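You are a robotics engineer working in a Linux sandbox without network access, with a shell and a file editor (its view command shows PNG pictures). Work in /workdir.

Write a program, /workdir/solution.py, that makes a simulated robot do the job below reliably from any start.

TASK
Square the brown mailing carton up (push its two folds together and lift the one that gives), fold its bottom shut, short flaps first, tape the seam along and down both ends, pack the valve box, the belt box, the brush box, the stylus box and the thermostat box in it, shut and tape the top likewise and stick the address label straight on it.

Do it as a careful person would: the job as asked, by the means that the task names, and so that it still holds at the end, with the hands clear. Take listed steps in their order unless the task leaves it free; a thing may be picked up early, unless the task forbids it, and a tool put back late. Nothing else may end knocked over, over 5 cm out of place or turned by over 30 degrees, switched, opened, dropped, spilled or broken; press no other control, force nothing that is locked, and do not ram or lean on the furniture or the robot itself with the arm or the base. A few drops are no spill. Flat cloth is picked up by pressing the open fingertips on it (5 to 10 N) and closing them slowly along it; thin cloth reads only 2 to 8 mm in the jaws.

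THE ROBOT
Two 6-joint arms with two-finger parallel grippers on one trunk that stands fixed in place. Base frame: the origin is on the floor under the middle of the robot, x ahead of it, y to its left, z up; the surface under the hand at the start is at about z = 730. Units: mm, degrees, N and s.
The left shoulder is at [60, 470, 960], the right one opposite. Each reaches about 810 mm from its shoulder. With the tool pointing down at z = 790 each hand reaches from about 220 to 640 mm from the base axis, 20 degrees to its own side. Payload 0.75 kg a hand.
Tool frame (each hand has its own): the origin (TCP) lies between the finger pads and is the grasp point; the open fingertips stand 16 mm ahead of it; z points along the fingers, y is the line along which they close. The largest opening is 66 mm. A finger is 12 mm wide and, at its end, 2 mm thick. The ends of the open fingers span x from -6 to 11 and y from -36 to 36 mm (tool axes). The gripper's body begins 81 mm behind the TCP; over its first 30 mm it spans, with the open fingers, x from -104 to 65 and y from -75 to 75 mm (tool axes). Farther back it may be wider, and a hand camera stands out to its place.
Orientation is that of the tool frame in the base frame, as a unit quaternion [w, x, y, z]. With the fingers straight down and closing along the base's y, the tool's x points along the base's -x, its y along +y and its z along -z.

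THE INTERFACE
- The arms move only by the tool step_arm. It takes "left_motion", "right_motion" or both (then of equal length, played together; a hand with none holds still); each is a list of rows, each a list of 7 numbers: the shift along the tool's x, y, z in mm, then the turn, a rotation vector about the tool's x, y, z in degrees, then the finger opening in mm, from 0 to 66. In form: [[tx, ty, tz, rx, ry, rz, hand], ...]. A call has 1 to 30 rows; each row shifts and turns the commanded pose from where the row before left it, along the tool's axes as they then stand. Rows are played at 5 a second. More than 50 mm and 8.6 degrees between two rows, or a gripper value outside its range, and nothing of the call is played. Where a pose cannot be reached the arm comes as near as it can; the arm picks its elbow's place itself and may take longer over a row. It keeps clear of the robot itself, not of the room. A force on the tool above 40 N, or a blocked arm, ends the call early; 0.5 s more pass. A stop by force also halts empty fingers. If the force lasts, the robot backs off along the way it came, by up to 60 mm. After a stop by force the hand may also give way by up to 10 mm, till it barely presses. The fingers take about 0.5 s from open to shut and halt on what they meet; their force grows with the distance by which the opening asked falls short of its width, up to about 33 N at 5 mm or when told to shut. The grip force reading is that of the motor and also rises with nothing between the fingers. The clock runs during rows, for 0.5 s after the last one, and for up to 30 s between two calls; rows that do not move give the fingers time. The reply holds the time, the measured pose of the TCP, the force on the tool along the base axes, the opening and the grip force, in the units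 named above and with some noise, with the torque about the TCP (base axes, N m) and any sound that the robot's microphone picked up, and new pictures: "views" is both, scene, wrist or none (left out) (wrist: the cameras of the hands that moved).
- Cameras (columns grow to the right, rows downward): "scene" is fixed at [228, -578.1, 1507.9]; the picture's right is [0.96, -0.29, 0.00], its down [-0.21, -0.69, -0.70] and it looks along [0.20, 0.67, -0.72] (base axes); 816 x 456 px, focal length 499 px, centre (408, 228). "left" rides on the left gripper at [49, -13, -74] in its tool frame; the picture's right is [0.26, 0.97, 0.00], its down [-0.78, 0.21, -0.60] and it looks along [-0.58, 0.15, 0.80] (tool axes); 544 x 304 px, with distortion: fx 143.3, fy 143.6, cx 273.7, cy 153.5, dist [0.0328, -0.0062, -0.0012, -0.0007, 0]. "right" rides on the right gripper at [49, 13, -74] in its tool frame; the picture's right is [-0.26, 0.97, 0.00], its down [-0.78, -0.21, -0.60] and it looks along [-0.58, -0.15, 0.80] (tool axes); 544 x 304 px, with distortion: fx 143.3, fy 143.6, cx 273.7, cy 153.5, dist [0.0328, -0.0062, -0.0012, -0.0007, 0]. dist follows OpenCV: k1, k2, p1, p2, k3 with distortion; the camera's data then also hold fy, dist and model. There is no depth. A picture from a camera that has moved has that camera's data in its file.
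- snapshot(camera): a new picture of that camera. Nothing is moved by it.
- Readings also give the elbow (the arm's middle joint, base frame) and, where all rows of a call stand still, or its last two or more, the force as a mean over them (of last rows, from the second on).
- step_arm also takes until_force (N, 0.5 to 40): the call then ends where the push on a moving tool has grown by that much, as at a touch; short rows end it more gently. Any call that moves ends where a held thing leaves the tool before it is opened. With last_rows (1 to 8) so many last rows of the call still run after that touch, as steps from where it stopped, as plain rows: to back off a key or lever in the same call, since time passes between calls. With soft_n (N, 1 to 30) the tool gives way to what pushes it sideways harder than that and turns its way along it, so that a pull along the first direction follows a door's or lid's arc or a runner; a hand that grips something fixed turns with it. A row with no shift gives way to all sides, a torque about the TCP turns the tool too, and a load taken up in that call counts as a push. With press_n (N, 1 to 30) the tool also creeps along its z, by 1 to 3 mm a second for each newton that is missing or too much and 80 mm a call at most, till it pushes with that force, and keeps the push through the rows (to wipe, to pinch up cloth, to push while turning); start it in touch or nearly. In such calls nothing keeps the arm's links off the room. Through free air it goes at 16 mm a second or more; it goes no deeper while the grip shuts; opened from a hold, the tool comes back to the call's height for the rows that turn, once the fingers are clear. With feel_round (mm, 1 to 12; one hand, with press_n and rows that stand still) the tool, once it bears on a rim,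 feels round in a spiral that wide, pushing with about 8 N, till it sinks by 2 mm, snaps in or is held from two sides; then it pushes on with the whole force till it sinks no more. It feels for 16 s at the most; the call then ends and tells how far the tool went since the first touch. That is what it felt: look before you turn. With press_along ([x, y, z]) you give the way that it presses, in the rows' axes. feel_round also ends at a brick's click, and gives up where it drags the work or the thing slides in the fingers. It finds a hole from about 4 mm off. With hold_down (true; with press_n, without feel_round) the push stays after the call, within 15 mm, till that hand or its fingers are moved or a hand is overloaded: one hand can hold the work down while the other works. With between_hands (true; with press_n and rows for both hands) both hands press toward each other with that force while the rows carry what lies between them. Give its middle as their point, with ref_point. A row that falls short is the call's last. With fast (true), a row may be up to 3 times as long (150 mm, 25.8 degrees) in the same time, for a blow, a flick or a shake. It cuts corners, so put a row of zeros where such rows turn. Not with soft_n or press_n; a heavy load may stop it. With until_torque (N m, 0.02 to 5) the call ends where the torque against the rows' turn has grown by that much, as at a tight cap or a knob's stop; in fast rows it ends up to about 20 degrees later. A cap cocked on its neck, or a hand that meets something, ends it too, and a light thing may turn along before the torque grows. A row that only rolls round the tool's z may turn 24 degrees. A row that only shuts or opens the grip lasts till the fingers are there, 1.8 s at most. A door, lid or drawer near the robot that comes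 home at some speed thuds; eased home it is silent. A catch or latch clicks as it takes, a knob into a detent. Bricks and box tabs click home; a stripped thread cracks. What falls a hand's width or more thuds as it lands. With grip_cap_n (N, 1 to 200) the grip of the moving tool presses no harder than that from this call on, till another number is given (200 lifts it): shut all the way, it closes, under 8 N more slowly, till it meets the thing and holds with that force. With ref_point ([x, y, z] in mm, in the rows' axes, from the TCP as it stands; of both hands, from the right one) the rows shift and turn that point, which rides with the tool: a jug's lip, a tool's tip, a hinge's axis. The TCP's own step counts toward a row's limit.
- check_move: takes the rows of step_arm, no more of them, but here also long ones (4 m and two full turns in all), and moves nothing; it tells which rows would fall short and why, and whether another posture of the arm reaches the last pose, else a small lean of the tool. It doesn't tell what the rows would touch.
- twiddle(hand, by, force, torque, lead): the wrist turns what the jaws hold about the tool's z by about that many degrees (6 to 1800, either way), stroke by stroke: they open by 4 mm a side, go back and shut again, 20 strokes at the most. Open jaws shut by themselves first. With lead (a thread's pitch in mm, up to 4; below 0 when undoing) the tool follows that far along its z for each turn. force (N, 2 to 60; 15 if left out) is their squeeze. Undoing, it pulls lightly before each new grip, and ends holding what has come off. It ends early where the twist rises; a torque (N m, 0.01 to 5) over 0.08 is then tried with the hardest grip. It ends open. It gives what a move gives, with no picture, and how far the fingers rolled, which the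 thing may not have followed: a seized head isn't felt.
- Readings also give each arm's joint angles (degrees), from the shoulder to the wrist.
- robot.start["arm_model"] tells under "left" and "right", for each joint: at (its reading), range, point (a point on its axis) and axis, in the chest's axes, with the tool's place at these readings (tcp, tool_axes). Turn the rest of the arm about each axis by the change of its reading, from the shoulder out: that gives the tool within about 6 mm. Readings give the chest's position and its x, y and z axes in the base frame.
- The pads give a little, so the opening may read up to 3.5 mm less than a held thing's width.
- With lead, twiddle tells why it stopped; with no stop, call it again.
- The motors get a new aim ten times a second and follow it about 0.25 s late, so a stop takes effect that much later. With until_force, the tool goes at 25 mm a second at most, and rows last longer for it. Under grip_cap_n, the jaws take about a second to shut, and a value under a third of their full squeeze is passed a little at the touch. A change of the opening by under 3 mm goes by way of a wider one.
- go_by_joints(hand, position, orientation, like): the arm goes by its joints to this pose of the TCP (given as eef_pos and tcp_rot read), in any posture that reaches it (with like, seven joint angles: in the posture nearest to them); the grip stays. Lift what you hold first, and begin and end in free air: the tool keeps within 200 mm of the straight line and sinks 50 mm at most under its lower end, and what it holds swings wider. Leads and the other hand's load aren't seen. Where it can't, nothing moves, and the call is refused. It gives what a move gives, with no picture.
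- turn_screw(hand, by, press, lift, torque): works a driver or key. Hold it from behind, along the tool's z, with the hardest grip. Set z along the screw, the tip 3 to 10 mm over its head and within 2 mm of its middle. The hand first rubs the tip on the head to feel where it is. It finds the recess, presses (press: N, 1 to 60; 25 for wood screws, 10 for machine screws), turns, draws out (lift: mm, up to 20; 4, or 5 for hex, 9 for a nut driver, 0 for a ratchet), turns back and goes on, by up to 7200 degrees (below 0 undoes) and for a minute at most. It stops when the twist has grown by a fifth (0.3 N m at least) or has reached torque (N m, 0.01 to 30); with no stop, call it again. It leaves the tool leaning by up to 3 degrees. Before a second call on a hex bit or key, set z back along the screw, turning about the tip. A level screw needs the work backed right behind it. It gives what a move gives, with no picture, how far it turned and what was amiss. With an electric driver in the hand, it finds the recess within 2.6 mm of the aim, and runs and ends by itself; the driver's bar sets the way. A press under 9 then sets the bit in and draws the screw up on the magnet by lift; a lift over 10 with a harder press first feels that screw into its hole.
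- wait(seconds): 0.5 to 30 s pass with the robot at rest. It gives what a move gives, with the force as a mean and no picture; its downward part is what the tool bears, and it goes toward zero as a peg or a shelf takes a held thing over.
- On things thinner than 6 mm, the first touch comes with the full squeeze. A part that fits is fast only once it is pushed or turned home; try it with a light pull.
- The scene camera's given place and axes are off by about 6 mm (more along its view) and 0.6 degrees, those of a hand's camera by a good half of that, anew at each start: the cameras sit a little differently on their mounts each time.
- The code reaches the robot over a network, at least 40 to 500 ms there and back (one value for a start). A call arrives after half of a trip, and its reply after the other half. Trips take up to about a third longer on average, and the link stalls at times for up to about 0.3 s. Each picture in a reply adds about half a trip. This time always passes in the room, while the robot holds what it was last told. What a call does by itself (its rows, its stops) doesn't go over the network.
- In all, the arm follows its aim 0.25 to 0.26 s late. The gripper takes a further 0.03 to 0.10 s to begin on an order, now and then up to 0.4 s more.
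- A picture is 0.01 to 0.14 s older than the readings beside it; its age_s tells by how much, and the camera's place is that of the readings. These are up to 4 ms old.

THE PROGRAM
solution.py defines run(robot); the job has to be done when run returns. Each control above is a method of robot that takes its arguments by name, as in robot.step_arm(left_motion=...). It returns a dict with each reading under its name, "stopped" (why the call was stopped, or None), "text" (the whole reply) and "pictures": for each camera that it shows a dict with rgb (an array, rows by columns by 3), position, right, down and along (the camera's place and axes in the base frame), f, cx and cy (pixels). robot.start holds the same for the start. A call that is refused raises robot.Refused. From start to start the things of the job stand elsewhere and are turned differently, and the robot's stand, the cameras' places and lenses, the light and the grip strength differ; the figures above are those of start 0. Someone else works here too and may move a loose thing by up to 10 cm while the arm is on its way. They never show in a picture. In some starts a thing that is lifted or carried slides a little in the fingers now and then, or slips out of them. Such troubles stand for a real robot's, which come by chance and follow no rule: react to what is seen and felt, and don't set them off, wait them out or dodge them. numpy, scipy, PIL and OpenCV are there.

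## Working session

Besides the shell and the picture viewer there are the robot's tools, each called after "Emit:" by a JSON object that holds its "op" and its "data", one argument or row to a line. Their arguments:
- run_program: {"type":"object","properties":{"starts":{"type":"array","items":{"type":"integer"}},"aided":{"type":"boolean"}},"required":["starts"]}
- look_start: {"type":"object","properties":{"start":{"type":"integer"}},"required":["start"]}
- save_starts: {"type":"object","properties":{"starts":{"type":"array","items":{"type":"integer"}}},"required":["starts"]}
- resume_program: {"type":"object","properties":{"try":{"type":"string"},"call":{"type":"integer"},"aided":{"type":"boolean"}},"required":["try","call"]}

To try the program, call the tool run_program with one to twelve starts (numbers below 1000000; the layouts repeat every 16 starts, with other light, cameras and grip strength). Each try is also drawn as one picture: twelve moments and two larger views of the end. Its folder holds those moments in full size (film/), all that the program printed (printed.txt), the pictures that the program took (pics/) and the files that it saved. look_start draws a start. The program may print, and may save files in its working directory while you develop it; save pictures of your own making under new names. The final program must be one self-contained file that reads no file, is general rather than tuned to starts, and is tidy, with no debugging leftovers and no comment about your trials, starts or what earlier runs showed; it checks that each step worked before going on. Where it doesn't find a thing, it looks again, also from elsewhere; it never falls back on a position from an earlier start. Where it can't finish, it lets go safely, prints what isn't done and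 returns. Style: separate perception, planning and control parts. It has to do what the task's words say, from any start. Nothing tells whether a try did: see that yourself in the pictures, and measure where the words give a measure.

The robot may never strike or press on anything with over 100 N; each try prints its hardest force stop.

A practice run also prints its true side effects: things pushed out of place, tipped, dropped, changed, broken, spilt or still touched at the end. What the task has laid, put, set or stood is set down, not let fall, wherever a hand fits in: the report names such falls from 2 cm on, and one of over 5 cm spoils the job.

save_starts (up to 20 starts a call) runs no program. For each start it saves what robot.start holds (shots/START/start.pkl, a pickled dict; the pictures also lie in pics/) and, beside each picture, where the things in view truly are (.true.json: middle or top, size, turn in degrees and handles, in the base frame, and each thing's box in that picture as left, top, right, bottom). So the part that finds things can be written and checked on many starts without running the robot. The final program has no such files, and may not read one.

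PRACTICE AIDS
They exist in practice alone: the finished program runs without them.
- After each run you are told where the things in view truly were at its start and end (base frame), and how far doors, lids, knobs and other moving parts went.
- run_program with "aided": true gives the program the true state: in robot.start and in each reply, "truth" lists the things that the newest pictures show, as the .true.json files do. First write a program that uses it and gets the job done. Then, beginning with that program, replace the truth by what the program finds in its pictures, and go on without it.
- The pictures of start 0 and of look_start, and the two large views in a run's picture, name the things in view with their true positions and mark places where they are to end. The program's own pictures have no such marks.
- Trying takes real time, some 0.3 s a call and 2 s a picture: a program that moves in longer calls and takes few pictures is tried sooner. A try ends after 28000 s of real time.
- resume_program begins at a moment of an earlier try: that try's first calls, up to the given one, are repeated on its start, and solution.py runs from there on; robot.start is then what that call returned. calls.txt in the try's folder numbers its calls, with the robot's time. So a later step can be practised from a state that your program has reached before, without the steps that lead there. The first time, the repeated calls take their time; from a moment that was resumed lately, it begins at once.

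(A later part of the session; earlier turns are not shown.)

View /workdir/viz/t084.png

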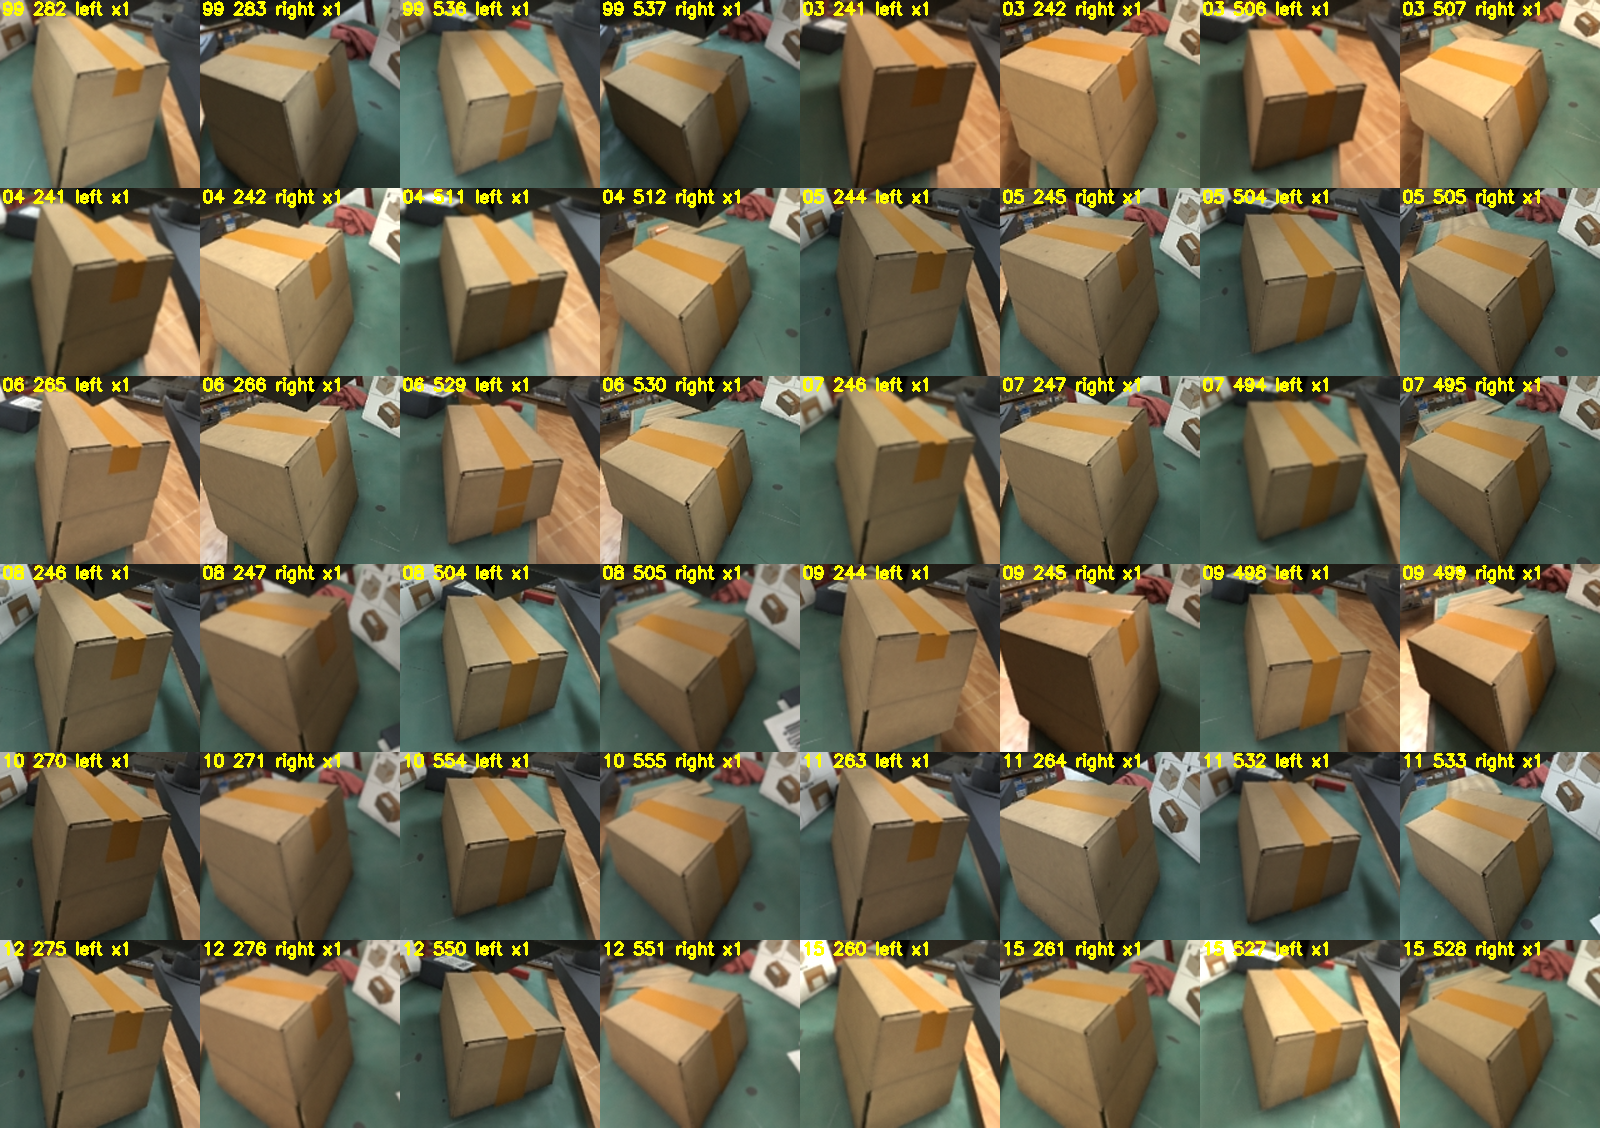

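View /workdir/viz/l084.png

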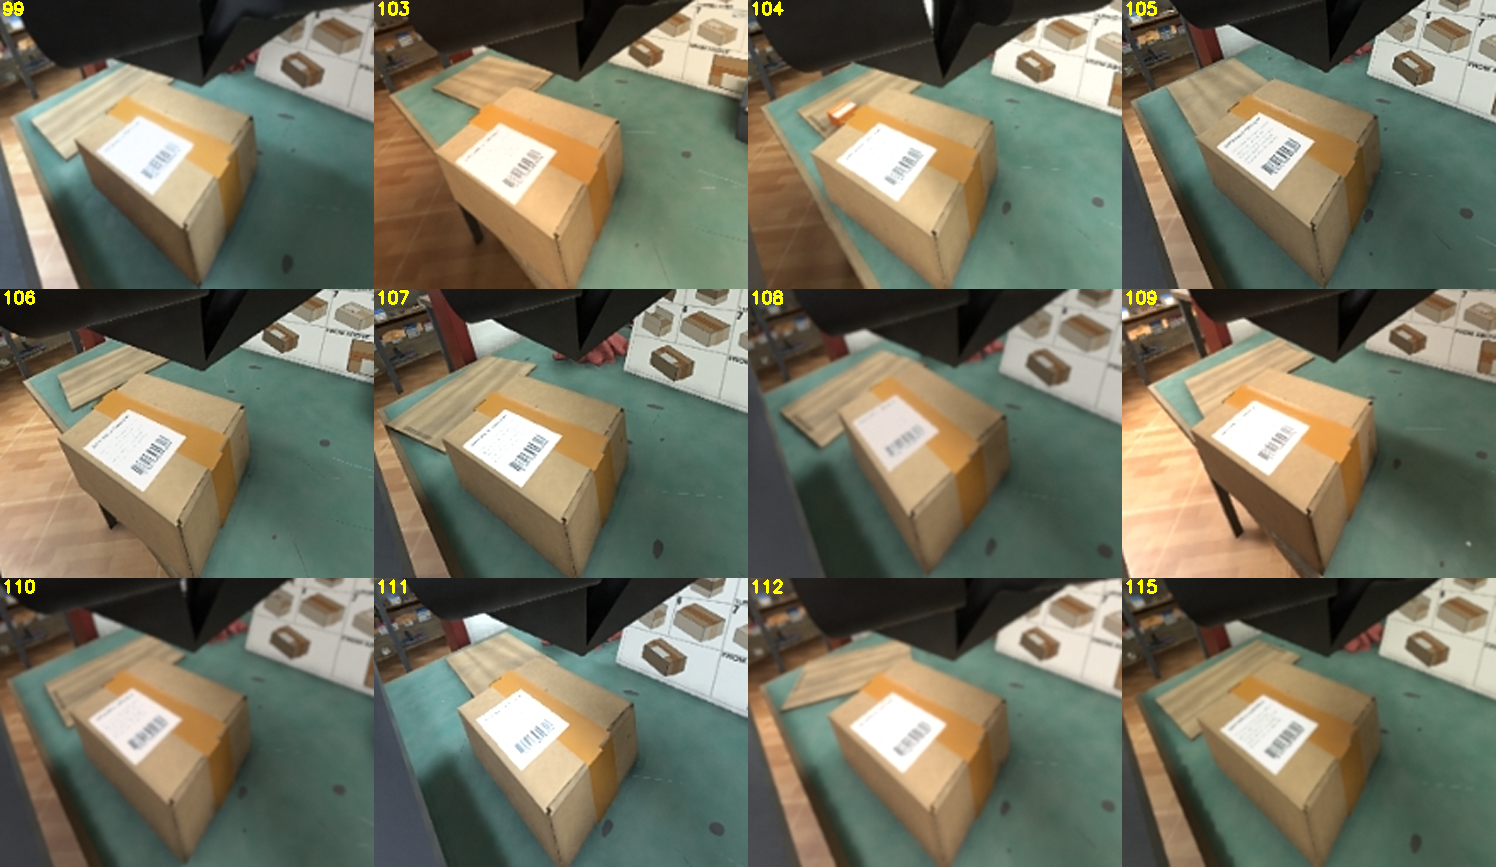

